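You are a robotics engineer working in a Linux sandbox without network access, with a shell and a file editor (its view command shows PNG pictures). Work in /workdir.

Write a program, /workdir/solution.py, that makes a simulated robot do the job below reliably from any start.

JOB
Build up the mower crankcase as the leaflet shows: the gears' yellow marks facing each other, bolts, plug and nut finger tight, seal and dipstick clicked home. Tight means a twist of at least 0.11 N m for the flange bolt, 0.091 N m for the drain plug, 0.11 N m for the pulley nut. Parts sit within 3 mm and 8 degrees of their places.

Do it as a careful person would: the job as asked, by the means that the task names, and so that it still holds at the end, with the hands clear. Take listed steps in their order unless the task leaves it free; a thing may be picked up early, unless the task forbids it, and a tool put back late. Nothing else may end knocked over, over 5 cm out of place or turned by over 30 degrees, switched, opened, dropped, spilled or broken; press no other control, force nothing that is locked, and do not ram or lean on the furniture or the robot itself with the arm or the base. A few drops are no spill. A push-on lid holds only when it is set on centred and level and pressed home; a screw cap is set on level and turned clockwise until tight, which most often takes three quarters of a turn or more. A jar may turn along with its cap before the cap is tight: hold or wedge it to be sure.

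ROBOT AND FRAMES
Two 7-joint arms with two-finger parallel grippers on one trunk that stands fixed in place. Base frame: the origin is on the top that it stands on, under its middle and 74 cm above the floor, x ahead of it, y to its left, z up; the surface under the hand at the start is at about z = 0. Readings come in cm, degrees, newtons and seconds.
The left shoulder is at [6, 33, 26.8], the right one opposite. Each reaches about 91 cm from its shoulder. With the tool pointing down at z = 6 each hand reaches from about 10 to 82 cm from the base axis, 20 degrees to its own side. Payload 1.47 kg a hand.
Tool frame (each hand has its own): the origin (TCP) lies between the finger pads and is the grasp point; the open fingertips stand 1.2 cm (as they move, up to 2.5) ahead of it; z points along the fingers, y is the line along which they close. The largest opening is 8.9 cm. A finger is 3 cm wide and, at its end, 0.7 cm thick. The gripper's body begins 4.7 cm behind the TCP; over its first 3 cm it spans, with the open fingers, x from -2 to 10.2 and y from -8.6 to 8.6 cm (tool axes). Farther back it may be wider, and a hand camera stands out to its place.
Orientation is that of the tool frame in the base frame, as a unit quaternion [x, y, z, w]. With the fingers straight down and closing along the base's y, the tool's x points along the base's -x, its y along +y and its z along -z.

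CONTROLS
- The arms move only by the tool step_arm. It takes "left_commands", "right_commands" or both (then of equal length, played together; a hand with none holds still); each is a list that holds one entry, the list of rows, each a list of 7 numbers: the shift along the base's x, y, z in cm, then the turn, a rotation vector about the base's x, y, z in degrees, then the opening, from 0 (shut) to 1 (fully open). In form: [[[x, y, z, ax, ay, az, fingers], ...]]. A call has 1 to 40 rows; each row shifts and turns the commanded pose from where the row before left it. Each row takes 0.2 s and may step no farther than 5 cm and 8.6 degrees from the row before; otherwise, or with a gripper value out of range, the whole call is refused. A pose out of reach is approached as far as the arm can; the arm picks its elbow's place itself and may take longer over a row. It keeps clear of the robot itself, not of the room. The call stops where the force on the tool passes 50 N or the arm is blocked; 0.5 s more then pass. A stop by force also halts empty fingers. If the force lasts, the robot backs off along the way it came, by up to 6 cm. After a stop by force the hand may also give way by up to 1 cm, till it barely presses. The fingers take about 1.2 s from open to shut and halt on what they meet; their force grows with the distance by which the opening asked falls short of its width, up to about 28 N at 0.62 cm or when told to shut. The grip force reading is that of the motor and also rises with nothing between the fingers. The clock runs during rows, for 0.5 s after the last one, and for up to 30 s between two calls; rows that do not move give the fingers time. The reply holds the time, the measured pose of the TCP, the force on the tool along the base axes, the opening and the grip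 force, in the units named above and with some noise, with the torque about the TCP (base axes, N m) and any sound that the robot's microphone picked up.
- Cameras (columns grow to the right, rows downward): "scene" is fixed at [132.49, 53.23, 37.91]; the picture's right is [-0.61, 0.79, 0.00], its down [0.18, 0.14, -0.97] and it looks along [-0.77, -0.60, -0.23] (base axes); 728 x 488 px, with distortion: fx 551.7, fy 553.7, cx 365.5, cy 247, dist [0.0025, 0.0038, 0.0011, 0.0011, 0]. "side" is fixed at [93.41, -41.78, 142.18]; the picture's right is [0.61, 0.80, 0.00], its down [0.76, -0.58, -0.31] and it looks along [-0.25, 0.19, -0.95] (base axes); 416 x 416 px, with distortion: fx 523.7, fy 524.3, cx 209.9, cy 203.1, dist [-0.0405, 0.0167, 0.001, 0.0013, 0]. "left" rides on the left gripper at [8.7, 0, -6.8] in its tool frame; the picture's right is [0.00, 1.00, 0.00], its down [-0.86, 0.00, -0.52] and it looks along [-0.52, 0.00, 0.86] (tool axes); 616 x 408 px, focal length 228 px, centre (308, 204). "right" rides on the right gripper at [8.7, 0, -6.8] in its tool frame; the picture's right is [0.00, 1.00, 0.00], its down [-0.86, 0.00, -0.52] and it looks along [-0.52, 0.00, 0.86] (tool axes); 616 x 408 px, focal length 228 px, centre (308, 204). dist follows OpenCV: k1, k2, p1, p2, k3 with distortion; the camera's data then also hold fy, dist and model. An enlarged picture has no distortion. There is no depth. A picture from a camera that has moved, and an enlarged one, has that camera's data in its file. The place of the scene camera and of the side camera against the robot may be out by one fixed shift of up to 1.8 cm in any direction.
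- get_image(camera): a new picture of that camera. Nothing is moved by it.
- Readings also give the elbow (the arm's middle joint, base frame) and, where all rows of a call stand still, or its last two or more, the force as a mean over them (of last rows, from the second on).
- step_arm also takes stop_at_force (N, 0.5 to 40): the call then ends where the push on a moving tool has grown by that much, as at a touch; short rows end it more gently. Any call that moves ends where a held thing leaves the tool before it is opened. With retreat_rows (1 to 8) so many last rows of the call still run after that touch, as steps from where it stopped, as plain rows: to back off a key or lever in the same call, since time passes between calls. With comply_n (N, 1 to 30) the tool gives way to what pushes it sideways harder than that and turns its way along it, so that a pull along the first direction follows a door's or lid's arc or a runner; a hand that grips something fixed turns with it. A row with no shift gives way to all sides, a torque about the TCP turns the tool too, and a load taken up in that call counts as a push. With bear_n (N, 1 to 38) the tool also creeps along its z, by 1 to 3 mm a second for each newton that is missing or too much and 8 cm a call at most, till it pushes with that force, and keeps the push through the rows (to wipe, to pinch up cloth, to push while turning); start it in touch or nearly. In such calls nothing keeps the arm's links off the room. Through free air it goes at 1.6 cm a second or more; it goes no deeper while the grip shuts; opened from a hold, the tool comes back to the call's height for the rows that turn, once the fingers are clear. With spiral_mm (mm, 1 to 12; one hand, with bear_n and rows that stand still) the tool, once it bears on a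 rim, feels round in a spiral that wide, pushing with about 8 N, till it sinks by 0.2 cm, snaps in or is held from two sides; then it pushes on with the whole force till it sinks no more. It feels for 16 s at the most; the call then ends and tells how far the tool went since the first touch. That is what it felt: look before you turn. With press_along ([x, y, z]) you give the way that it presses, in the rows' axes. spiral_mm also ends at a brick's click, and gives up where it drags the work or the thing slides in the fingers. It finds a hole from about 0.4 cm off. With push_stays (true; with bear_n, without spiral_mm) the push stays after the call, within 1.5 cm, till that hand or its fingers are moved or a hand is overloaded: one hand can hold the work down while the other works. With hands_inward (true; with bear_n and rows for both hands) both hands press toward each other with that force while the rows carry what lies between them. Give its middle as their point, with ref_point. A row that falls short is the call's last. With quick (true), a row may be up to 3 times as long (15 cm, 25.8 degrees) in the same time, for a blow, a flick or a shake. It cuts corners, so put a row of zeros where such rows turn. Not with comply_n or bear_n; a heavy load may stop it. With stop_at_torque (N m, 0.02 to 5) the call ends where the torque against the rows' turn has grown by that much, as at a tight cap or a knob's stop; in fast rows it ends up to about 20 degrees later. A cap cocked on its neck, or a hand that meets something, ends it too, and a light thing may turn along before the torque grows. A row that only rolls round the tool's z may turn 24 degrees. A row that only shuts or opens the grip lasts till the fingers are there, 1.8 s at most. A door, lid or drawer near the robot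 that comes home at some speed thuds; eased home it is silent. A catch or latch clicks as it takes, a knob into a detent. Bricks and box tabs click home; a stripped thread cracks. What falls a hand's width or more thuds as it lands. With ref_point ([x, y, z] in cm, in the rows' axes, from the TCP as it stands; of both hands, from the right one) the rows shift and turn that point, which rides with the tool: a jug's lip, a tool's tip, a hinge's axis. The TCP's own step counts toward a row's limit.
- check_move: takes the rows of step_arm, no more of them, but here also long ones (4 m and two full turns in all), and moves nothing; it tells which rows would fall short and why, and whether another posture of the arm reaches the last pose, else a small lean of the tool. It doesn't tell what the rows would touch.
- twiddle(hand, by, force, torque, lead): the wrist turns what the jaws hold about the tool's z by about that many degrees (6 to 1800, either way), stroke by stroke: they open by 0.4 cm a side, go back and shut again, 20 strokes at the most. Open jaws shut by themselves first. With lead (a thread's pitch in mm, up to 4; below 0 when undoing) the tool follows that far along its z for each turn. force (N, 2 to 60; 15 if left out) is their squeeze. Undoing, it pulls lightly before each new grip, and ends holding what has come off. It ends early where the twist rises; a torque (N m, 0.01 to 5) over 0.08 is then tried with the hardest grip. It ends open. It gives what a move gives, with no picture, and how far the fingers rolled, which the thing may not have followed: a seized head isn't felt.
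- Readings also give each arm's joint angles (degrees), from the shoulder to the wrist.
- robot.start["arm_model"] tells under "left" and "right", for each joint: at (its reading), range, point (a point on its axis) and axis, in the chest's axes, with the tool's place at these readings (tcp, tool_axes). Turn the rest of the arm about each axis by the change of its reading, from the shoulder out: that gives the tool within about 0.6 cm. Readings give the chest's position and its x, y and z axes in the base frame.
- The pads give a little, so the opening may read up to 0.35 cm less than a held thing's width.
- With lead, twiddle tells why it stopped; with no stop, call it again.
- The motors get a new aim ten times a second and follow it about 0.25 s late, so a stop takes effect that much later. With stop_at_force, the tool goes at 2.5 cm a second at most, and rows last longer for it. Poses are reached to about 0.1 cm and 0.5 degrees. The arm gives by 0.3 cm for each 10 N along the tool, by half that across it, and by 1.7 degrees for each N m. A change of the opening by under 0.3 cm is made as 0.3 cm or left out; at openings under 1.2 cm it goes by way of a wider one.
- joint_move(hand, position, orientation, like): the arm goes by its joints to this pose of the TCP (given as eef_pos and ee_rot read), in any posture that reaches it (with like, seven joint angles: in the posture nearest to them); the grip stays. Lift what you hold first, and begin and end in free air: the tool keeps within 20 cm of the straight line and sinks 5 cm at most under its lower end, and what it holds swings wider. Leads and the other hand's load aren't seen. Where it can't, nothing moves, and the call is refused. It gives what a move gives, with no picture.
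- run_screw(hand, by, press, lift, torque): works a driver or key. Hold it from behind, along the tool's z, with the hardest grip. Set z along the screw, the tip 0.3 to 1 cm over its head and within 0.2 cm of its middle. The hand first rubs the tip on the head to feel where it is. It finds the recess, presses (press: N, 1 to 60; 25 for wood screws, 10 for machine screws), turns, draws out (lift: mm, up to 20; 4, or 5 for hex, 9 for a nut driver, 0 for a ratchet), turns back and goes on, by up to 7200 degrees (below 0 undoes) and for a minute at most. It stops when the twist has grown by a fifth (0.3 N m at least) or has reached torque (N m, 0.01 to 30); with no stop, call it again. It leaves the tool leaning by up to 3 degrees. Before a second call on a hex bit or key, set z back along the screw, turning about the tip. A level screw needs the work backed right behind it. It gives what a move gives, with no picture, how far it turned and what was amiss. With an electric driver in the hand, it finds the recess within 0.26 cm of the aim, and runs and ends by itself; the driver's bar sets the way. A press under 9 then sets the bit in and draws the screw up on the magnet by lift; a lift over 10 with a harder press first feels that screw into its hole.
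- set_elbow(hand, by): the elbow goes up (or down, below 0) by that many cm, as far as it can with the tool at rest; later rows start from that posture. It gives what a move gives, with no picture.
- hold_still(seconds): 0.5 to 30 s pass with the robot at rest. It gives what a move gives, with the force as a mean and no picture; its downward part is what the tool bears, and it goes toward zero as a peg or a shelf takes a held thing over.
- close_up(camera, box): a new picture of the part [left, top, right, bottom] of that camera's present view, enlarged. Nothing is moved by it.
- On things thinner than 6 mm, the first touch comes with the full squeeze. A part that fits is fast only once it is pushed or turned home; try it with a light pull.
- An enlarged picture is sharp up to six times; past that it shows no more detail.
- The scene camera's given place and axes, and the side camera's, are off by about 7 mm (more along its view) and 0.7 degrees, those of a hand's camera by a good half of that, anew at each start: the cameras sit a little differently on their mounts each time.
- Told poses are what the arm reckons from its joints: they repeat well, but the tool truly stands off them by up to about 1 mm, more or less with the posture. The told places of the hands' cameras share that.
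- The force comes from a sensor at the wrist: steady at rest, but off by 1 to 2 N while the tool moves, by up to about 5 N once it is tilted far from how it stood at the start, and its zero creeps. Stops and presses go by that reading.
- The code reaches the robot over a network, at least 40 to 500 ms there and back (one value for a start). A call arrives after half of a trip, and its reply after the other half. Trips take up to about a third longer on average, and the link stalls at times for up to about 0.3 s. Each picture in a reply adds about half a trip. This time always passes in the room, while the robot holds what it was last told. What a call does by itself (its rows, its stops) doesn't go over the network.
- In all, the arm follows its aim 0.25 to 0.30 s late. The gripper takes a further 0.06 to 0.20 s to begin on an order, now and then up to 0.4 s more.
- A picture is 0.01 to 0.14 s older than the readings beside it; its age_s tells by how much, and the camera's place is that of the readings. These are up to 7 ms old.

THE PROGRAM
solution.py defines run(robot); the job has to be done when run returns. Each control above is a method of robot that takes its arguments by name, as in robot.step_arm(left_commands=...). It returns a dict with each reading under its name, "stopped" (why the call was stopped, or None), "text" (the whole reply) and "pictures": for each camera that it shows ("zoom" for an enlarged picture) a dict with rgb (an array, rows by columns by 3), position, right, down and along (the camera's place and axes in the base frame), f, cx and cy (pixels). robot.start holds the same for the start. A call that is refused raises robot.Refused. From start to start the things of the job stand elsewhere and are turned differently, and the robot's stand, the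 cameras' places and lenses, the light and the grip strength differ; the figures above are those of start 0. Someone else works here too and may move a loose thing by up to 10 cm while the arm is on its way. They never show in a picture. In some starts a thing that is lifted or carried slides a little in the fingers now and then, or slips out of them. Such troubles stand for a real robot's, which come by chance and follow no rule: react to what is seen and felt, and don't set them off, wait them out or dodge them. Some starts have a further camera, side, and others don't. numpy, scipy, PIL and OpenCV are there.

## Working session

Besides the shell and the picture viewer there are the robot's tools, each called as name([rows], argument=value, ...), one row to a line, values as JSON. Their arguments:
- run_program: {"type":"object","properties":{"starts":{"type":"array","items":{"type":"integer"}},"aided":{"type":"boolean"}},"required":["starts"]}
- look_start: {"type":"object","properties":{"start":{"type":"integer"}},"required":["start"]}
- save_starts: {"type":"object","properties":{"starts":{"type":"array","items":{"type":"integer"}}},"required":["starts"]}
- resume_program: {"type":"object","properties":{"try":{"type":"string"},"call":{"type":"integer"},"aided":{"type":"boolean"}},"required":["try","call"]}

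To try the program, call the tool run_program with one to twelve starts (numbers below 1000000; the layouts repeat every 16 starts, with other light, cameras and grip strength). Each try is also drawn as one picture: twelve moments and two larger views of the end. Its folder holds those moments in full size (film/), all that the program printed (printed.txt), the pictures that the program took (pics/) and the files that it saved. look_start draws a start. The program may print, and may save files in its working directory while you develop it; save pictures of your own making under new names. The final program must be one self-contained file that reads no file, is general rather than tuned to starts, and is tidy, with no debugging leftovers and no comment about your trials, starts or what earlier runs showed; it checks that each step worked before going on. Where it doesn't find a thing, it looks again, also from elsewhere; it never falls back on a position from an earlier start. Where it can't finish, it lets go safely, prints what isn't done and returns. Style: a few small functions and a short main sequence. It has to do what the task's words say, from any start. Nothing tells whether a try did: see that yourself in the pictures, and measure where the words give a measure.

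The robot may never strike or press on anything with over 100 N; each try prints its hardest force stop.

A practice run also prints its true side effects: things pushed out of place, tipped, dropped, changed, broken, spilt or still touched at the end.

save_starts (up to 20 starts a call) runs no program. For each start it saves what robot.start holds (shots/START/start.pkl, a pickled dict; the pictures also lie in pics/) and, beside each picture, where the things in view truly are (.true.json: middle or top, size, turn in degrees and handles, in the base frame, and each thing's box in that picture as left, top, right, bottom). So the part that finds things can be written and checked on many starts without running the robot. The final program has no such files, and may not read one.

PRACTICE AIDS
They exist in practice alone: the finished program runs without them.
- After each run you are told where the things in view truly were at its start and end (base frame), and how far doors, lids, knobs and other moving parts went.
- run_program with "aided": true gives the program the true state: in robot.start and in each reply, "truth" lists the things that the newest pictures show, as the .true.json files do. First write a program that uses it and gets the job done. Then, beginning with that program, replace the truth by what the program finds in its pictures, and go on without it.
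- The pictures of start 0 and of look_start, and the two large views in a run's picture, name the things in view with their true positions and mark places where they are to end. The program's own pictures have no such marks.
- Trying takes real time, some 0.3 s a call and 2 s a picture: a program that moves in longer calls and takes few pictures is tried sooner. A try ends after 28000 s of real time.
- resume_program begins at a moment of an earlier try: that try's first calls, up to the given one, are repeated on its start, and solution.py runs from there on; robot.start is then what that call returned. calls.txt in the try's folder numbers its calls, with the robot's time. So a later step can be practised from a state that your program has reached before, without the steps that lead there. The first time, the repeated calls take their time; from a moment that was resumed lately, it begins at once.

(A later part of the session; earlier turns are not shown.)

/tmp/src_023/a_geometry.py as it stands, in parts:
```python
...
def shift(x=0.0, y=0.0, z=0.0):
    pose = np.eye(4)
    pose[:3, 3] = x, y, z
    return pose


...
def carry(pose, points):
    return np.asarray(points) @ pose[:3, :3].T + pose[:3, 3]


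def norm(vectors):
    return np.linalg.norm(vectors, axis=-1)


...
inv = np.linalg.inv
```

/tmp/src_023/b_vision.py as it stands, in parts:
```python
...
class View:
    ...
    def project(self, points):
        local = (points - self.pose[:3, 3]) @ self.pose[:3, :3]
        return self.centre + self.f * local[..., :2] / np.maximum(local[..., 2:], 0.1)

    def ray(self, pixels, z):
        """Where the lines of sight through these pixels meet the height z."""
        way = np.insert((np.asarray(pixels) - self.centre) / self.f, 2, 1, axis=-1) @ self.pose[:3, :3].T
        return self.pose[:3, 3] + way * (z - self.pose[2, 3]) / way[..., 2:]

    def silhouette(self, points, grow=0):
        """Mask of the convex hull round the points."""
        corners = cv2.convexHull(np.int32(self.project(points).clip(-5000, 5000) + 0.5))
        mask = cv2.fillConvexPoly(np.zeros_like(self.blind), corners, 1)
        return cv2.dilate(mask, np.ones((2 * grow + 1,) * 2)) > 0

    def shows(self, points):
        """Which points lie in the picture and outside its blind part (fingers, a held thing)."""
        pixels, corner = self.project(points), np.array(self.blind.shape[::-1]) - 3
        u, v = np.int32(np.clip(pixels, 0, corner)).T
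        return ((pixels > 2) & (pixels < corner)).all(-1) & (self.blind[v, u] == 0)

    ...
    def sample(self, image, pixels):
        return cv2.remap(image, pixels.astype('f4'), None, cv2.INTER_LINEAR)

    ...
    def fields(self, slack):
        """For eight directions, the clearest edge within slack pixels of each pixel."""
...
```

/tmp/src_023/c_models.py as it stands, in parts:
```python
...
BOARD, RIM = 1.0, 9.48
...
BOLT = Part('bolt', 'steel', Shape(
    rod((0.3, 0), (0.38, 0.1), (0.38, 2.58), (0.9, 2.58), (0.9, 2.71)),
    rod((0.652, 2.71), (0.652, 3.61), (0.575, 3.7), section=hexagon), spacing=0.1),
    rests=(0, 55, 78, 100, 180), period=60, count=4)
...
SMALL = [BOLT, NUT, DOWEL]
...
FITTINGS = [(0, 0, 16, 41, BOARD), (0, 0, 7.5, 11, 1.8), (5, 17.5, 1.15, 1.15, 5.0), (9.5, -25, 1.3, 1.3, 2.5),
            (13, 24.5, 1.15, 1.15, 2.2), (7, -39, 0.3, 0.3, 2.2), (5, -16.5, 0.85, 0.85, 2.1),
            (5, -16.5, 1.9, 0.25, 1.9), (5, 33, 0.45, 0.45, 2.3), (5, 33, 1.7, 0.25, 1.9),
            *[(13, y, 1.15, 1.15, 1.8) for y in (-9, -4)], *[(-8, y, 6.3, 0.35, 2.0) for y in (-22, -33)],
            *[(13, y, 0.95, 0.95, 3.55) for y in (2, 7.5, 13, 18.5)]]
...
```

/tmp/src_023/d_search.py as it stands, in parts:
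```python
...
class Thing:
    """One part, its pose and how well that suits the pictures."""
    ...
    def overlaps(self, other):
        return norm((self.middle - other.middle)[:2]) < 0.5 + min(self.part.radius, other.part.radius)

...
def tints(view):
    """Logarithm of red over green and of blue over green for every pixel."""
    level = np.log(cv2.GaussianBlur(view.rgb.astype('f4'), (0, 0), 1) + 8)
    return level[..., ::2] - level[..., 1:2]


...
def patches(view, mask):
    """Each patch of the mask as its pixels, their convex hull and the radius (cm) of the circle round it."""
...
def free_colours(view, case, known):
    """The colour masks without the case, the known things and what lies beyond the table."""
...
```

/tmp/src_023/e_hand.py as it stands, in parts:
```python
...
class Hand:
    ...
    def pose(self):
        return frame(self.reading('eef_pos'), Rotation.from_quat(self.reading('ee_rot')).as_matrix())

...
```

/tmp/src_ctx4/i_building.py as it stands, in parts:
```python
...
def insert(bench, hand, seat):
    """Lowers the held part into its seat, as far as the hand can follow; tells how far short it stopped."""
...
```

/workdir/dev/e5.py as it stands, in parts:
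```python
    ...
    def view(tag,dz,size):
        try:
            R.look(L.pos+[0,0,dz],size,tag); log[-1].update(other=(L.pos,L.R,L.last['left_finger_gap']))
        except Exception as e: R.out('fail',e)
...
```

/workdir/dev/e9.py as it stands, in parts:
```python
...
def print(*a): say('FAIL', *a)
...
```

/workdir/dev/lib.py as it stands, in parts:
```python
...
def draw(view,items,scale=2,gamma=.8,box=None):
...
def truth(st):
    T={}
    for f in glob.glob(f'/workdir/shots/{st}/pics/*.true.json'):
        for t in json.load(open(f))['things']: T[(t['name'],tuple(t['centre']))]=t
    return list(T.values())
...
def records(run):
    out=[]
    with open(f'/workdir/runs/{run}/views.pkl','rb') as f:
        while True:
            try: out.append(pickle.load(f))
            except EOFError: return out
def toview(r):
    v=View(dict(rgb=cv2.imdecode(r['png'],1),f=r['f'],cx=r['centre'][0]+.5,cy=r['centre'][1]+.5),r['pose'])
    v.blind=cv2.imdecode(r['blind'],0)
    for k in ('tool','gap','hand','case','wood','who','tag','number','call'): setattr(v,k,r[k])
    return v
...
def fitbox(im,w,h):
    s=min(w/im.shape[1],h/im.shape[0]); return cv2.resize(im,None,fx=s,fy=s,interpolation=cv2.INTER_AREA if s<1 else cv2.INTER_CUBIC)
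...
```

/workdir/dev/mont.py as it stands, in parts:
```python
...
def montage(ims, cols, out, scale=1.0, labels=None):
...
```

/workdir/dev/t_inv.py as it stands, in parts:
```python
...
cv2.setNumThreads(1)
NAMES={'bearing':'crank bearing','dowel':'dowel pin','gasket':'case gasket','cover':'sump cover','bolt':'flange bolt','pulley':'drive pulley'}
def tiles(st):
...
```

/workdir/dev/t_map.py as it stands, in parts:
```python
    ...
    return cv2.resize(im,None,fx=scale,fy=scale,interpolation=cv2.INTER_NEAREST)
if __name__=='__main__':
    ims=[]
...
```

View /tmp/m.png

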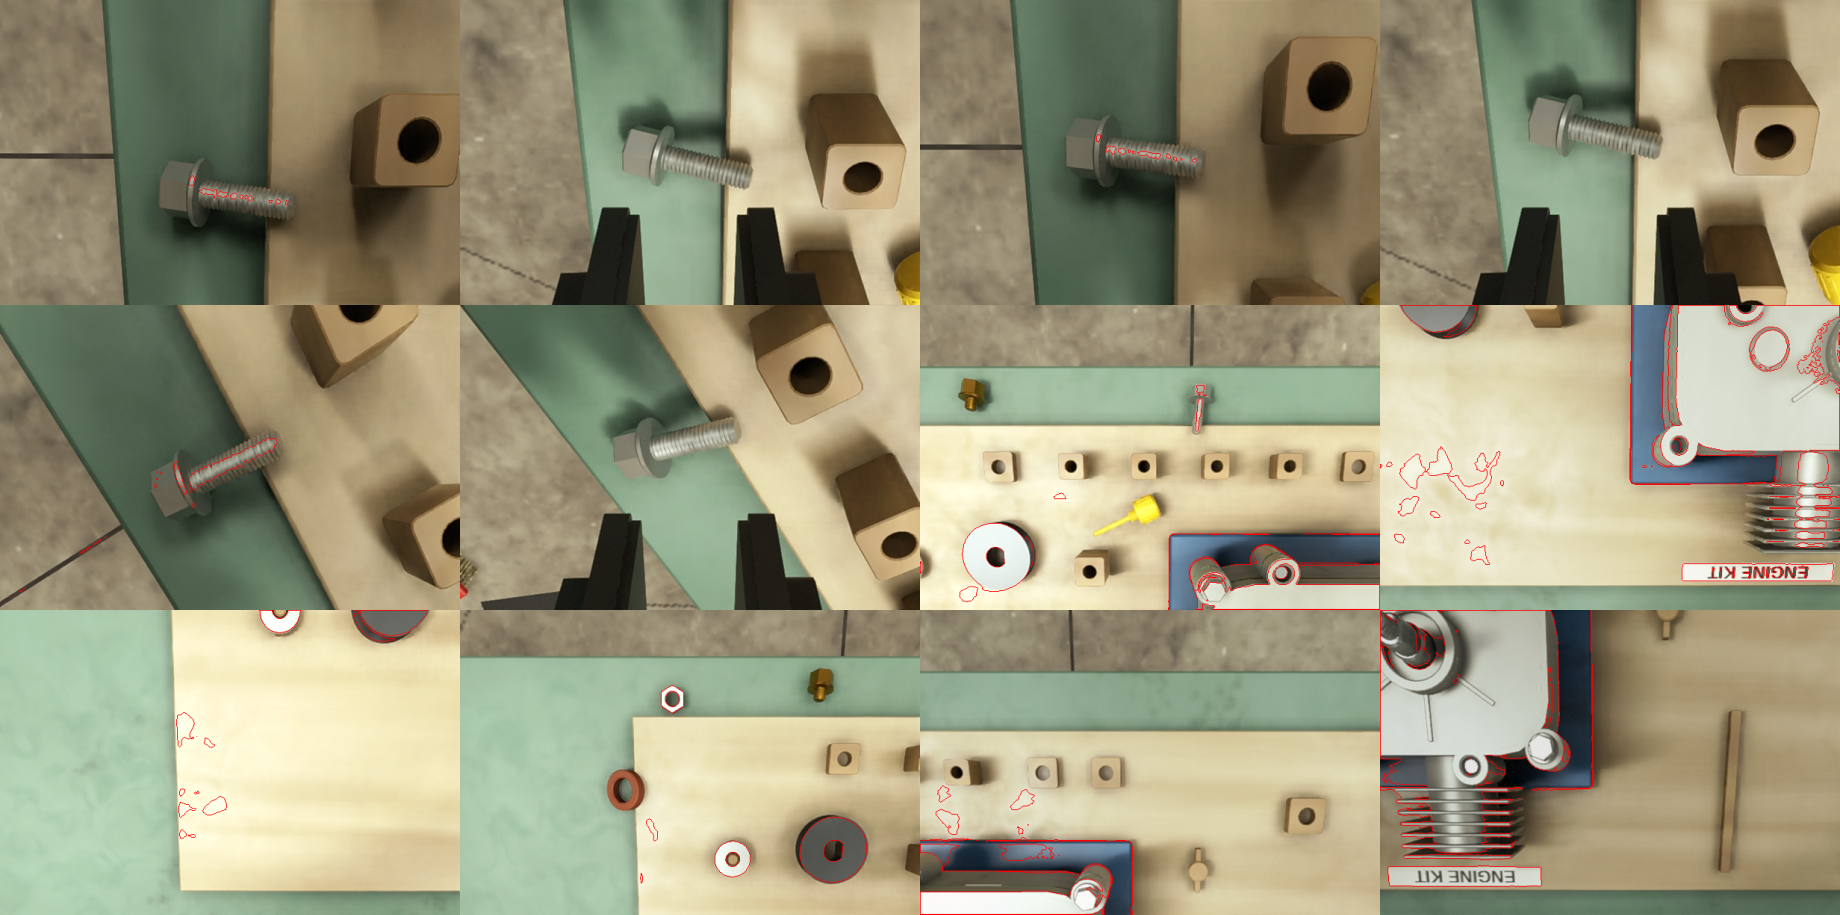

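```bash
cd /workdir && ls runs | tr '\n' ' '; cat > /tmp/v2.py <<'E'
import sys; sys.path.insert(0,'/workdir/dev')
from lib import *
runs=[r for r in sorted(os.listdir('runs')) if r[:3] in('009','021','022','023')]
S={}
for run in runs:
    R=records(run); V=[r for r in R if r['kind']=='view']
    T=[r for r in V if r['who'].startswith('survey')][:8]
    S[run]=dict(tiles=T, more=[r for r in V if r['who'].startswith('survey')][8:32], close=[r for r in V if r['who'].startswith('regard<inspect') or r['tag']], fits=[r for r in R if r['kind']=='fit' and r['who']=='inspect'], state=[r for r in R if r['kind'] in('state','loose')])
    for hand in('left','right'):
        L=[toview(r) for r in T if r['hand']==hand]; K=L[0].case
        g=np.mgrid[-15:16:.3,-40:41:.3,1:2].reshape(3,-1).T; board=carry(K,g[np.abs(g[:,1])>20])
        t=np.vstack([v.sample(np.dstack([tints(v),cv2.GaussianBlur(v.rgb.astype('f4'),(0,0),1)]),v.project(board[v.shows(board)])[None])[0] for v in L])
        s=''
        for lo in (60,100,140,170,200,220,235,245):
            m=(t[:,3]>=lo)&(t[:,3]<{60:100,100:140,140:170,170:200,200:220,220:235,235:245,245:256}[lo])
            s+=' %3d:%+.2f,%+.2f'%(lo,*np.median(t[m,:2],0)) if m.mean()>.03 else ' '*16
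        print(run[:3],run[9:].ljust(2),hand[0],s)
pickle.dump(S,open('/tmp/S.pkl','wb'))
E
python3 /tmp/v2.py
```

```text
002_start0 003_start0 004_start0 004_start1 004_start10 004_start11 004_start2 004_start3 004_start4 004_start5 004_start6 004_start7 004_start8 004_start9 005_start1 005_start10 005_start12 005_start13 005_start14 005_start15 005_start2 005_start6 005_start7 006_start0 007_start0 008_start0 008_start4 009_start17 009_start18 009_start21 009_start22 009_start25 009_start28 009_start29 009_start31 010_start0 010_start1 010_start10 010_start11 010_start2 010_start3 011_start10 012_start10 013_start10 014_start10 015_start10 016_start10 017_start10 018_start10 019_start10 020_start0 020_start1 020_start10 020_start13 020_start14 020_start3 020_start4 020_start8 021_start0 021_start1 021_start10 021_start13 021_start14 021_start3 021_start4 021_start8 022_start10 022_start13 022_start4 023_start34 023_start37 023_start44 023_start47 mock mock1 mock12 mock13 mock15 mock2 mock5 mock6 mock9 009 17 l   60:+0.11,-0.24 100:+0.10,-0.28 140:+0.09,-0.24 170:+0.05,-0.18 200:-0.05,-0.05 220:-0.06,-0.04 235:-0.06,-0.03                
009 17 r   60:+0.14,-0.27 100:+0.14,-0.29 140:+0.12,-0.28 170:+0.11,-0.24                                                                
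009 18 l   60:+0.10,-0.26 100:+0.14,-0.28 140:+0.14,-0.28 170:+0.09,-0.23 200:-0.02,-0.07 220:-0.02,-0.05 235:-0.02,-0.04                
009 18 r   60:+0.12,-0.23 100:+0.13,-0.30 140:+0.11,-0.28 170:+0.08,-0.25 200:+0.05,-0.23                                                
009 21 l   60:+0.11,-0.17 100:+0.13,-0.26 140:+0.11,-0.25 170:+0.08,-0.20 200:-0.03,-0.05 220:-0.05,-0.02                 245:-0.05,-0.00
009 21 r   60:+0.20,-0.35 100:+0.16,-0.32 140:+0.14,-0.28 170:+0.11,-0.26                                                                
009 22 l   60:+0.09,-0.27 100:+0.06,-0.26 140:+0.05,-0.21 170:-0.06,-0.06                                                                
009 22 r   60:+0.11,-0.27 100:+0.08,-0.26 140:+0.08,-0.22                                                                                
009 25 l   60:+0.18,-0.29 100:+0.15,-0.34 140:+0.15,-0.32 170:+0.03,-0.11 200:+0.01,-0.11                                                
009 25 r   60:+0.19,-0.33 100:+0.16,-0.34 140:+0.15,-0.31 170:+0.12,-0.27                                                                
009 28 l   60:+0.10,-0.26 100:+0.07,-0.27 140:+0.06,-0.21 170:-0.06,-0.05                                                                
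009 28 r   60:+0.12,-0.32 100:+0.10,-0.32 140:+0.09,-0.29 170:+0.08,-0.26                                                                
009 29 l                  100:+0.10,-0.29 140:+0.07,-0.29 170:+0.06,-0.26 200:+0.04,-0.22 220:-0.04,-0.08 235:-0.05,-0.08 245:-0.00,-0.00
009 29 r   60:+0.15,-0.36 100:+0.12,-0.34 140:+0.11,-0.29                                                                                
009 31 l   60:+0.10,-0.27 100:+0.08,-0.28 140:+0.06,-0.25 170:-0.05,-0.06 200:-0.06,-0.06 220:-0.07,-0.03                                
009 31 r   60:+0.12,-0.31 100:+0.09,-0.31 140:+0.09,-0.27                                                                                
021 0  l   60:+0.13,-0.26 100:+0.11,-0.29 140:+0.10,-0.25 170:+0.08,-0.19 200:-0.03,-0.05                                                
021 0  r   60:+0.15,-0.32 100:+0.12,-0.30 140:+0.11,-0.26                                                                                
021 1  l                  100:+0.16,-0.33 140:+0.15,-0.34 170:+0.13,-0.30 200:+0.09,-0.27 220:+0.07,-0.24 235:+0.00,-0.11 245:-0.00,-0.06
021 1  r   60:+0.01,-0.18 100:+0.11,-0.34 140:+0.08,-0.32 170:+0.07,-0.28                                                                
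021 10 l   60:+0.17,-0.29 100:+0.17,-0.35 140:+0.16,-0.34 170:+0.14,-0.30 200:+0.02,-0.13 220:+0.01,-0.11                                
021 10 r   60:+0.06,-0.15 100:+0.16,-0.36 140:+0.14,-0.35 170:+0.12,-0.31 200:+0.10,-0.28                                                
021 13 l   60:+0.19,-0.33 100:+0.15,-0.33 140:+0.14,-0.29 170:+0.02,-0.11 200:-0.02,-0.08                                                
021 13 r   60:+0.19,-0.35 100:+0.15,-0.35 140:+0.13,-0.31 170:+0.11,-0.26                                                                
021 14 l                  100:+0.18,-0.29 140:+0.17,-0.28 170:+0.11,-0.23 200:+0.09,-0.19                                                
021 14 r   60:+0.08,-0.11 100:+0.15,-0.32 140:+0.11,-0.28 170:+0.08,-0.25                                                                
021 3  l   60:+0.18,-0.32 100:+0.15,-0.34 140:+0.14,-0.32 170:+0.08,-0.26 200:-0.00,-0.08                                                
021 3  r   60:+0.04,-0.11 100:+0.12,-0.35 140:+0.12,-0.33 170:+0.07,-0.30 200:+0.05,-0.27                                                
021 4  l   60:+0.19,-0.28 100:+0.16,-0.29 140:+0.14,-0.27 170:+0.11,-0.21 200:-0.01,-0.06 220:-0.02,-0.04                                
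021 4  r   60:+0.22,-0.34 100:+0.18,-0.34 140:+0.16,-0.30                                                                                
021 8  l   60:+0.12,-0.29 100:+0.12,-0.32 140:+0.12,-0.31 170:+0.10,-0.28 200:-0.02,-0.09                                                
021 8  r   60:+0.09,-0.23 100:+0.14,-0.33 140:+0.13,-0.29 170:+0.09,-0.25                                                                
022 10 l   60:+0.18,-0.30 100:+0.17,-0.35 140:+0.16,-0.34 170:+0.14,-0.30 200:+0.02,-0.13 220:+0.01,-0.11                                
022 10 r   60:+0.07,-0.17 100:+0.15,-0.36 140:+0.14,-0.35 170:+0.12,-0.31 200:+0.10,-0.28 220:+0.08,-0.27                                
022 13 l   60:+0.19,-0.32 100:+0.15,-0.33 140:+0.14,-0.31 170:+0.03,-0.11 200:-0.02,-0.09                                                
022 13 r   60:+0.19,-0.35 100:+0.15,-0.35 140:+0.13,-0.31                                                                                
022 4  l   60:+0.19,-0.28 100:+0.16,-0.29 140:+0.14,-0.27 170:+0.11,-0.21 200:-0.01,-0.06                                                
022 4  r   60:+0.21,-0.34 100:+0.18,-0.34 140:+0.16,-0.30                                                                                
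023 34 l   60:+0.12,-0.33 100:+0.09,-0.34 140:+0.07,-0.30 170:-0.04,-0.11                                                                
023 34 r   60:+0.14,-0.29 100:+0.16,-0.35 140:+0.14,-0.34 170:+0.12,-0.34 200:+0.12,-0.31                                                
023 37 l   60:+0.14,-0.26 100:+0.13,-0.29 140:+0.12,-0.28 170:+0.11,-0.25 200:-0.01,-0.08                                 245:-0.01,-0.01
023 37 r   60:+0.17,-0.36 100:+0.15,-0.35 140:+0.14,-0.33 170:+0.12,-0.29                                                                
023 44 l   60:+0.02,-0.09                 140:+0.10,-0.27 170:+0.07,-0.26 200:+0.05,-0.21 220:+0.04,-0.21 235:+0.04,-0.24 245:+0.00,-0.14
023 44 r   60:+0.04,-0.14 100:+0.12,-0.32 140:+0.10,-0.28 170:+0.07,-0.26 200:+0.04,-0.24                                                
023 47 l   60:+0.22,-0.31 100:+0.18,-0.32 140:+0.16,-0.27 170:+0.13,-0.24 200:+0.01,-0.06                                                
023 47 r   60:+0.16,-0.31 100:+0.13,-0.29 140:+0.10,-0.25                                                                                
```

```bash
cd /workdir && cat > /tmp/v3.py <<'E'
import sys; sys.path.insert(0,'/workdir/dev')
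from lib import *
R=records('023_start44'); V={r['number']:r for r in R if r['kind']=='view'}
B=[r for r in R if r['kind']=='fit' and r['who']=='inspect' and 644 in r['views']][0]['pose']
for n in (324,325,371,644,645,346):
    v=toview(V[n]); t=tints(v); body=v.silhouette(carry(B,BOLT.pieces[1])); body=cv2.erode(body.astype('u1'),np.ones((5,5)))>0
    head=v.silhouette(carry(B,BOLT.pieces[-2])); head=cv2.erode(head.astype('u1'),np.ones((5,5)))>0
    tint=t-v.wood; wooden=(np.abs(tint+[0,.03])<[.15,.1]).all(-1)
    P=carry(inv(v.case),v.ray(np.dstack(np.indices(v.blind.shape)[::-1]),1)); on=(np.abs(P[...,0])<15.5)&(v.blind==0)
    print(n,'wood',v.wood.round(2),'local',np.median(t[wooden],0).round(2),wooden.mean().round(2),'board',np.median(t[on],0).round(2),'shank',np.percentile(t[body],(20,50,80),0).T.round(2).tolist(),'head',np.median(t[head],0).round(2),'table',np.median(t[(P[...,0]>17)&(P[...,0]<19)],0).round(2),'floor',np.median(t[P[...,0]>22],0).round(2))
for n in (347,348,349,350):
    v=toview(V[n]); m=free_colours(v,v.case,[])['steel']
    for px,_,r in patches(v,m):
        print(n,carry(inv(v.case),v.ray(np.argwhere(px).mean(0)[::-1],2)).round(0),r.__round__(1),np.median(v.rgb[px],0),np.median(tints(v)[px],0).round(2))
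E
python3 /tmp/v3.py
```

```text
324 wood [ 0.05 -0.23] local [ 0.12 -0.24] 0.47 board [ 0.18 -0.37] shank [[0.0, 0.02, 0.06], [-0.24, -0.18, -0.14]] head [ 0.01 -0.2 ] table [-0.24 -0.25] floor [ 0.1  -0.24]
325 wood [ 0.05 -0.23] local [ 0.1  -0.24] 0.59 board [ 0.11 -0.27] shank [[-0.0, 0.01, 0.04], [-0.22, -0.16, -0.13]] head [ 0.01 -0.15] table [-0.19 -0.23] floor [ 0.1  -0.24]
371 wood [ 0.04 -0.22] local [ 0.11 -0.24] 0.39 board [ 0.19 -0.38] shank [[0.0, 0.03, 0.07], [-0.25, -0.18, -0.14]] head [ 0.   -0.18] table [-0.24 -0.25] floor [ 0.09 -0.23]
644 wood [ 0.04 -0.23] local [ 0.12 -0.29] 0.53 board [ 0.13 -0.33] shank [[0.0, 0.03, 0.07], [-0.25, -0.18, -0.14]] head [-0.  -0.2] table [-0.23 -0.25] floor [ 0.1  -0.24]
645 wood [ 0.04 -0.23] local [ 0.09 -0.24] 0.56 board [ 0.12 -0.29] shank [[-0.0, 0.01, 0.05], [-0.22, -0.14, -0.1]] head [ 0.01 -0.17] table [-0.2  -0.22] floor [ 0.09 -0.24]
346 wood [ 0.05 -0.23] local [ 0.09 -0.24] 0.63 board [ 0.05 -0.23] shank [[-0.01, -0.0, 0.01], [-0.18, -0.12, -0.1]] head [-0.01 -0.14] table [-0.19 -0.2 ] floor [ 0.09 -0.23]
347 [-15.   0.   2.] 7.3 [221. 224. 206.] [-0.   -0.08]
347 [-13.  23.   2.] 1.1 [238. 235. 209.] [ 0.01 -0.12]
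347 [-12.  30.   2.] 0.6 [239. 236. 209.] [ 0.01 -0.12]
347 [-10.  27.   2.] 0.5 [239. 235. 209.] [ 0.01 -0.12]
347 [-9. 23.  2.] 0.5 [238. 236. 210.] [ 0.01 -0.11]
347 [-9. 29.  2.] 1.2 [239. 236. 210.] [ 0.01 -0.11]
347 [-7. 25.  2.] 4.9 [239. 237. 211.] [ 0.01 -0.11]
347 [ 4. 25.  2.] 3.6 [117. 119. 112.] [-0.01 -0.06]
348 [-11.  41.   2.] 0.4 [255. 255. 224.] [ 0.   -0.13]
348 [-9. 40.  2.] 0.9 [255. 255. 226.] [ 0.   -0.12]
348 [-9. 38.  2.] 1.2 [255. 255. 225.] [ 0.   -0.12]
348 [-8. 40.  2.] 0.4 [255. 255. 222.] [ 0.   -0.14]
348 [-4. 38.  2.] 0.6 [255. 255. 221.] [ 0.   -0.14]
348 [-3. 40.  2.] 1.6 [255. 255. 225.] [ 0.   -0.12]
348 [ 4. 25.  2.] 3.5 [83. 84. 78.] [-0.01 -0.06]
348 [ 4. 33.  2.] 1.9 [252. 255. 248.] [-0.   -0.03]
349 [ 5. 33.  2.] 1.7 [230. 237. 225.] [-0.03 -0.05]
349 [ 7. 40.  2.] 1.1 [248. 243. 212.] [ 0.02 -0.13]
349 [ 6. 25.  2.] 3.3 [67. 67. 62.] [-0.01 -0.06]
349 [17. 38.  2.] 1.3 [247. 248. 239.] [-0.   -0.04]
350 [9. 4. 2.] 1.4 [223. 219. 193.] [ 0.01 -0.12]
350 [11. -2.  2.] 1.3 [227. 224. 197.] [ 0.01 -0.12]
350 [11.  4.  2.] 0.7 [220. 218. 191.] [ 0.01 -0.13]
```

```bash
cd /workdir && sed -i "s/in('020','021','023')/in('021','023')/" /tmp/v4.py && time python3 /tmp/v4.py
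```

```text
camshaft 15 [0.94  0.939 0.935] [0.81 0.81 0.81] [0.77 0.76 0.77]
bearing 15 [0.619 0.619 0.619] [0.61 0.61 0.61] [0.61 0.61 0.61]
pulley 11 [0.919 0.917 0.84 ] [0.89 0.89 0.84] [0.83 0.82 0.  ]
crank gear 13 [0.837 0.838 0.823] [0.82 0.82 0.78] [0.8  0.81 0.77]
governor gear 13 [0.909 0.907 0.905] [0.9  0.9  0.89] [0.9  0.9  0.89]
dipstick 18 [0.942 0.942 0.942] [0.93 0.93 0.93] [0.92 0.92 0.92]
drain plug 13 [0.952 0.952 0.952] [0.93 0.93 0.93] [0.92 0.92 0.92]
seal 14 [0.985 0.985 0.985] [0.98 0.98 0.98] [0.98 0.98 0.98]
governor spool 15 [0.957 0.957 0.957] [0.95 0.95 0.95] [0.88 0.88 0.88]
thrust washer 12 [0.871 0.873 0.873] [0.83 0.83 0.83] [0.82 0.83 0.83]
pulley washer 12 [0.957 0.957 0.958] [0.94 0.94 0.95] [0.94 0.94 0.94]
bolt 78 [0.848 0.819 0.825] [0.8  0.77 0.77] [0.39 0.   0.  ]
nut 18 [0.835 0.831 0.726] [0.8  0.77 0.3 ] [0.71 0.71 0.  ]
dowel 37 [0.908 0.908 0.814] [0.76 0.76 0.65] [0.64 0.64 0.  ]
('021_start1', 'bolt', 303) [0.91 0.59 0.83]
('021_start1', 'bolt', 309) [0.89 0.67 0.77]
('021_start10', 'bolt', 137) [0.92 0.93 0.69]
('021_start14', 'dowel', 101) [0.72 0.72 0.  ]
('021_start14', 'bolt', 339) [0.64 0.82 0.73]
('021_start14', 'pulley', 388) [0.94 0.94 0.  ]
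('021_start3', 'nut', 74) [0.83 0.82 0.  ]
('021_start3', 'dowel', 100) [0.93 0.93 0.69]
('023_start44', 'dowel', 233) [0.95 0.95 0.  ]
('023_start44', 'dowel', 243) [0.95 0.95 0.  ]
('023_start44', 'nut', 334) [0.82 0.81 0.  ]
('023_start44', 'nut', 392) [0.81 0.77 0.43]
('023_start44', 'bolt', 644) [0.68 0.78 0.86]
('023_start44', 'bolt', 324) [0.41 0.   0.  ]
('023_start44', 'bolt', 371) [0.44 0.   0.  ]
('023_start44', 'bolt', 406) [0.46 0.   0.  ]
('023_start44', 'bolt', 501) [0.43 0.   0.  ]
('023_start44', 'bolt', 549) [0.39 0.   0.  ]
real	0m34.646s
user	1m3.906s
sys	0m2.755s
```

```bash
cd /workdir && cat > /tmp/v5.py <<'E'
exec(open('/tmp/v4.py').read().split('def one')[0])
ims=[]
for run,ns in (('023_start44',(324,371,334)),('021_start1',(303,309)),('021_start14',(339,101)),('021_start10',(137,))):
  R=records(run); V={r['number']:r for r in R if r['kind']=='view'}
  for n in ns:
    v=toview(V[n])
    for f in VAR[:2]:
        lib.colours=f; m=free_colours(v,v.case,[])['steel']
        im=draw(v,[],1); im[m]=im[m]*.6+[0,0,100]
        ims.append(fitbox(im,330,280))
montage(ims,6,'/tmp/m.png')
E
python3 /tmp/v5.py
```

```text
(no output)
```

View /tmp/m.png

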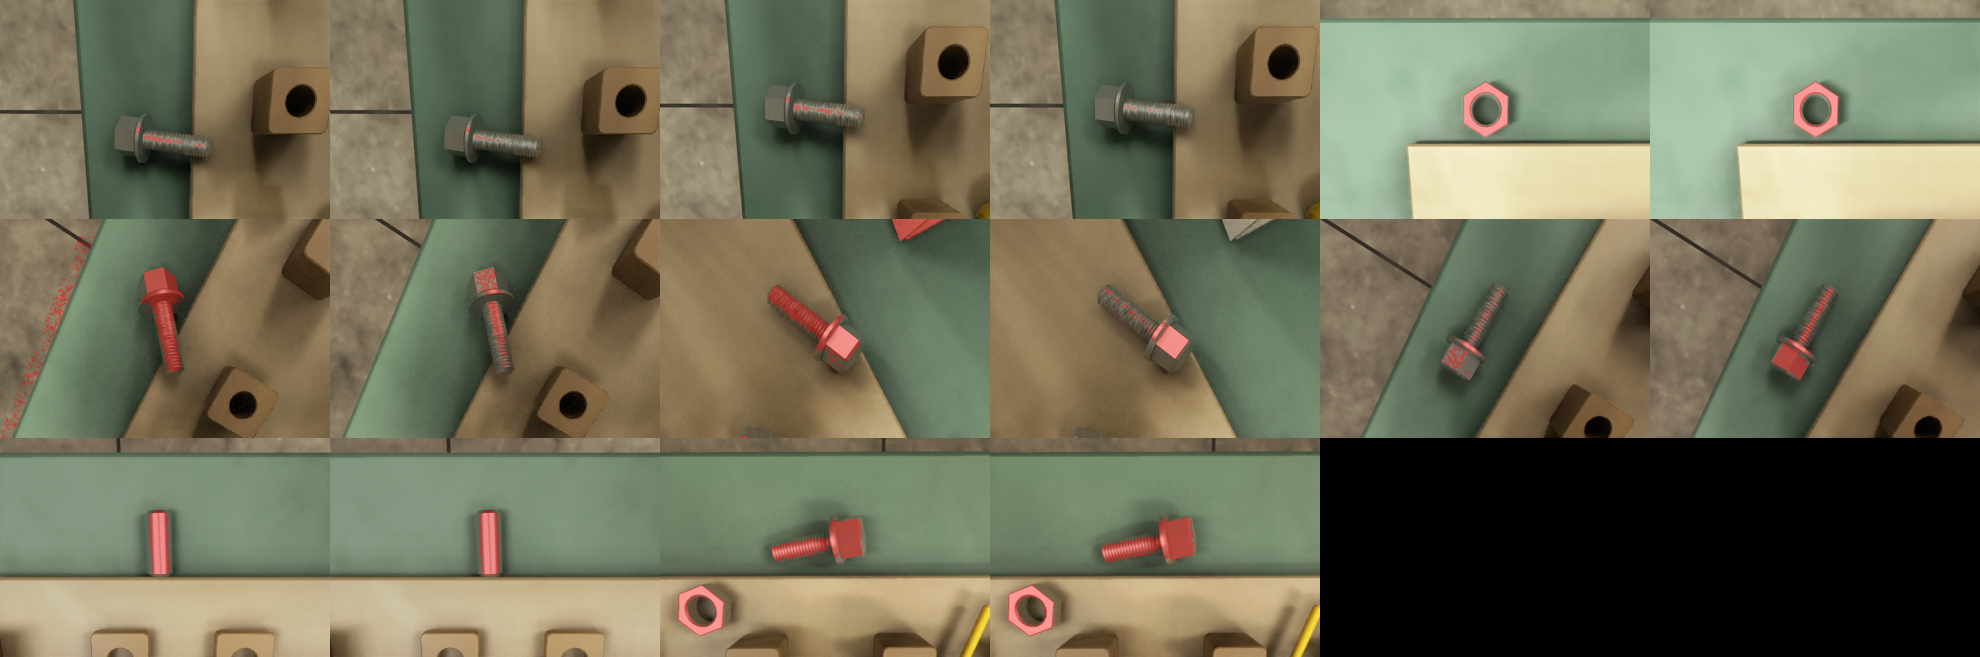

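```bash
cd /workdir && python3 - <<'E'
s=open('/tmp/v4.py').read()
a=s.index('def new'); b=s.index('def one')
s=s[:a]+'''def new(view,lo=-.2,k=0):
    tint = tints(view) - view.wood
    P=carry(inv(view.case),view.ray(np.dstack(np.indices(view.blind.shape)[::-1]),BOARD))
    wooden = ((tint>[-.1,lo])&(tint<[.2,.07])).all(-1) & (np.abs(P[...,:2])<FITTINGS[0][2:4]).all(-1)
    red, blue = np.moveaxis(tint - (np.median(tint[wooden], 0) if wooden.mean() > 0.05 else 0), -1, 0)
    m=masks(red,blue,view)
    if k:
        grey=(blue-red>k)&(red+blue>-.08)&(blue<.45)&(red<.2); m['grey']=grey; m['steel']=grey&(view.rgb[...,1]>32)
    return m
VAR=[old,new,lambda v:new(v,k=.17),lambda v:new(v,k=.2)]
'''+s[b:]
open('/tmp/v4.py','w').write(s)
E
python3 /tmp/v4.py
```

```text
camshaft 15 [0.94  0.939 0.939 0.938] [0.81 0.81 0.81 0.81] [0.77 0.76 0.77 0.78]
bearing 15 [0.619 0.619 0.619 0.619] [0.61 0.61 0.61 0.61] [0.61 0.61 0.61 0.61]
pulley 11 [0.919 0.917 0.95  0.964] [0.89 0.89 0.91 0.95] [0.83 0.82 0.91 0.93]
crank gear 13 [0.837 0.837 0.842 0.847] [0.82 0.82 0.81 0.82] [0.8  0.81 0.8  0.81]
governor gear 13 [0.909 0.908 0.911 0.925] [0.9  0.9  0.9  0.92] [0.9  0.9  0.9  0.91]
dipstick 18 [0.942 0.942 0.942 0.942] [0.93 0.93 0.93 0.93] [0.92 0.92 0.92 0.92]
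drain plug 13 [0.952 0.952 0.952 0.952] [0.93 0.93 0.93 0.93] [0.92 0.92 0.92 0.92]
seal 14 [0.985 0.985 0.985 0.985] [0.98 0.98 0.98 0.98] [0.98 0.98 0.98 0.98]
governor spool 15 [0.957 0.957 0.957 0.957] [0.95 0.95 0.95 0.95] [0.88 0.88 0.88 0.88]
thrust washer 12 [0.871 0.873 0.873 0.873] [0.83 0.83 0.83 0.83] [0.82 0.83 0.83 0.83]
pulley washer 12 [0.957 0.957 0.96  0.965] [0.94 0.94 0.95 0.96] [0.94 0.94 0.95 0.95]
bolt 78 [0.848 0.888 0.894 0.878] [0.8  0.84 0.84 0.82] [0.39 0.8  0.79 0.77]
nut 18 [0.835 0.83  0.839 0.845] [0.8  0.77 0.79 0.79] [0.71 0.71 0.74 0.76]
dowel 37 [0.908 0.911 0.905 0.899] [0.76 0.76 0.74 0.74] [0.64 0.64 0.64 0.64]
('021_start14', 'bolt', 339) [0.64 0.94 0.94 0.94]
('023_start34', 'nut', 291) [0.71 0.71 0.84 0.86]
('023_start44', 'bolt', 644) [0.68 0.86 0.89 0.81]
('023_start44', 'pulley', 717) [0.83 0.82 0.97 0.98]
('023_start44', 'bolt', 324) [0.41 0.92 0.92 0.92]
('023_start44', 'bolt', 371) [0.44 0.88 0.9  0.89]
('023_start44', 'bolt', 406) [0.46 0.91 0.92 0.92]
('023_start44', 'bolt', 501) [0.43 0.9  0.9  0.89]
('023_start44', 'bolt', 549) [0.39 0.92 0.93 0.93]
```

```bash
cd /workdir && cat > /tmp/v6.py <<'E'
exec(open('/tmp/v4.py').read().split('def one')[0])
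def one(run):
    R=records(run); T=[toview(r) for r in R if r['kind']=='view' and r['who'].startswith('survey')][:8]
    K=T[0].case; board=carry(K,np.mgrid[-15:16,-40:41,1:2].reshape(3,-1).T)
    for h in ('left','right'):
        w=np.median(np.vstack([v.sample(tints(v),v.project(board[v.shows(board)])[None])[0] for v in T if v.hand==h]),0)
        for v in T:
            if v.hand==h: v.wood=w
    st=[r for r in R if r['kind'] in('state','loose')][0]
    things=[Thing(PARTS[t[0]],t[1],t[2]) for t in (st['things'][0] if st['kind']=='state' else st['things']) if PARTS[t[0]] not in SMALL]
    real=[np.array(x['centre']) for x in truth(int(run.split('start')[1])%16) if x['name'] in('flange bolt','dowel pin')]
    out=[]
    for f in VAR[:3]:
        lib.colours=f; spots=[]
        for view in T:
            for pixels,_,radius in patches(view,free_colours(view,K,things)['steel']):
                place=view.ray(np.argwhere(pixels).mean(0)[::-1],2.0)*[1,1,0]
                if radius<4:
                    rim=pixels&~ndimage.binary_erosion(pixels)
                    t=Thing(BOLT,shift(*place),(tints(view)-view.wood)[pixels,1].mean()); t.edge=float(view.fields(2)[:,rim].max(0).mean()); t.r=radius
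                    t.area=pixels.sum()*(view.pose[2,3]*1.1/view.f)**2; spots.append(t)
        for key in (lambda t:t.score,lambda t:t.edge,lambda t:t.edge*min(t.area,1)**.5):
            kept=[]
            for s in sorted(spots,key=lambda t:-key(t)):
                if not any(s.overlaps(o) for o in things+kept): kept.append(s)
            out.append(''.join('#' if min(norm((s.middle-c)[:2]) for c in real)<1.8 else '.' for s in kept))
        out.append(' '.join(('#' if min(norm((s.middle-c)[:2]) for c in real)<1.8 else '')+'%d'%(100*key(s)) for s in kept))
    return run,len(real),out
if __name__=='__main__':
    from multiprocessing import Pool
    runs=[r for r in sorted(os.listdir('runs')) if r[:3] in('009','021','023')]
    for run,n,out in Pool(2).imap(one,runs): print(run,n,out[0],'|',out[4],out[6],'|',out[8],out[9],'\n      ',out[11])
E
time python3 /tmp/v6.py
```

```text
009_start17 6 .##..####... | .##..####... .#.####.#... | ##..####.. .##...#### 
       91 #90 #87 86 #82 #81 #81 #80 78 58
009_start18 6 ###.### | ####.## ##.#### | .####.## .##.#### 
       #87 #87 84 #82 #82 #81 #77 59
009_start21 6 ###.### | ##.#### .###### | ##.####. #.#####. 
       88 #86 #85 #84 #84 #83 #82 30
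009_start22 6 .###.####... | .##.#####... #.######.... | .##.##### #.####.## 
       #90 90 #88 #88 #85 #79 #70 #64 54
009_start25 6 .#.###### | .#.###### .###.#### | ##.##### .####### 
       91 #90 #87 #84 #84 #83 #82 #70
009_start28 6 #.##.### | #.##.###..... ####.##...... | ###.### ####.## 
       #90 #87 #83 #82 81 #77 #75
009_start29 6 #...#####...#. | #...#####..... #####.#....... | .#.#####..... #.#.####..... 
       #87 87 #86 #82 #82 #82 #81 64 51 49 39 32 16
009_start31 6 ##..####........... | ##..####................. ##.####.................. | ##.####. .######. 
       #90 #89 89 #84 #83 #83 #80 25
021_start0 6 ###.###.#.# | ##.####..# .#######.. | .##..##### ##.#####.. 
       #92 91 #88 #87 #86 #85 #84 71 67 #54
021_start1 6 #..#.###..#.#..... | #.#.#.##..#........... #.##.###.............. | ..#...#.#.#.##............ #.#...#.###............... 
       #91 90 #89 #86 #84 #82 #82 78 73 67 63 61 61 56 55 35 35 29 29 26 22 18 17 14 14 10
021_start10 6 ..####.##. | ...####.##. .######.... | ..####.##... .#.####.#... 
       89 #89 #87 #83 #82 #81 78 #77 76 74 28 13
021_start13 6 #.##.###..... | #.##.###........ #####.#......... | ..######. ####..##. 
       #88 #88 #87 #87 87 #86 #85 79 60
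021_start14 6 .###..#####.... | .###..#####.... ##.#####.....#. | ...###.#####.... #.###.#.###..... 
       #91 89 #89 #88 #87 84 #83 81 #80 #79 63 #49 47 29 25 18
021_start3 6 .###### | .###### .###### | ...######.. .#####.#... 
       93 #86 #86 #85 #85 #84 #80 80 32 24 11
021_start4 6 .###...### | ###...###. #.###.##.. | .###.### ##.#.### 
       #91 #89 88 #86 83 #83 #80 #77
021_start8 6 ....###### | ....###### .####.###.. | ...######. .##.###.##. 
       90 #88 #87 #86 #85 #83 #80 #76 76 55 11
023_start34 6 #.#..##.##.............. | #.#.#.#.##............... ####.##.................. | ..######........ #.###..##....... 
       #89 #85 #85 #83 82 #80 #80 77 63 58 52 38 36 33 30 24
023_start37 6 .#.#..#### | .#..#..#### .######.... | ...##.#### .#.####.#. 
       90 #87 #85 #85 #85 #84 #83 82 66 56
023_start44 6 .#.##.#..#....#..#...... | .#.#.###.#....#......... ##.#####................ | ......###.##...##....#.... ###..##.#.#....#.......... 
       #89 #87 #87 84 83 #81 #81 #79 #74 59 56 52 50 49 38 32 28 #20 17 16 16 15 13 13 13 10
023_start47 6 #.####.## | #.####.# .######. | ..#.#####. .######... 
       91 #89 #89 #85 #85 #85 #83 80 65 22
real	0m30.213s
user	0m51.964s
sys	0m5.922s
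```

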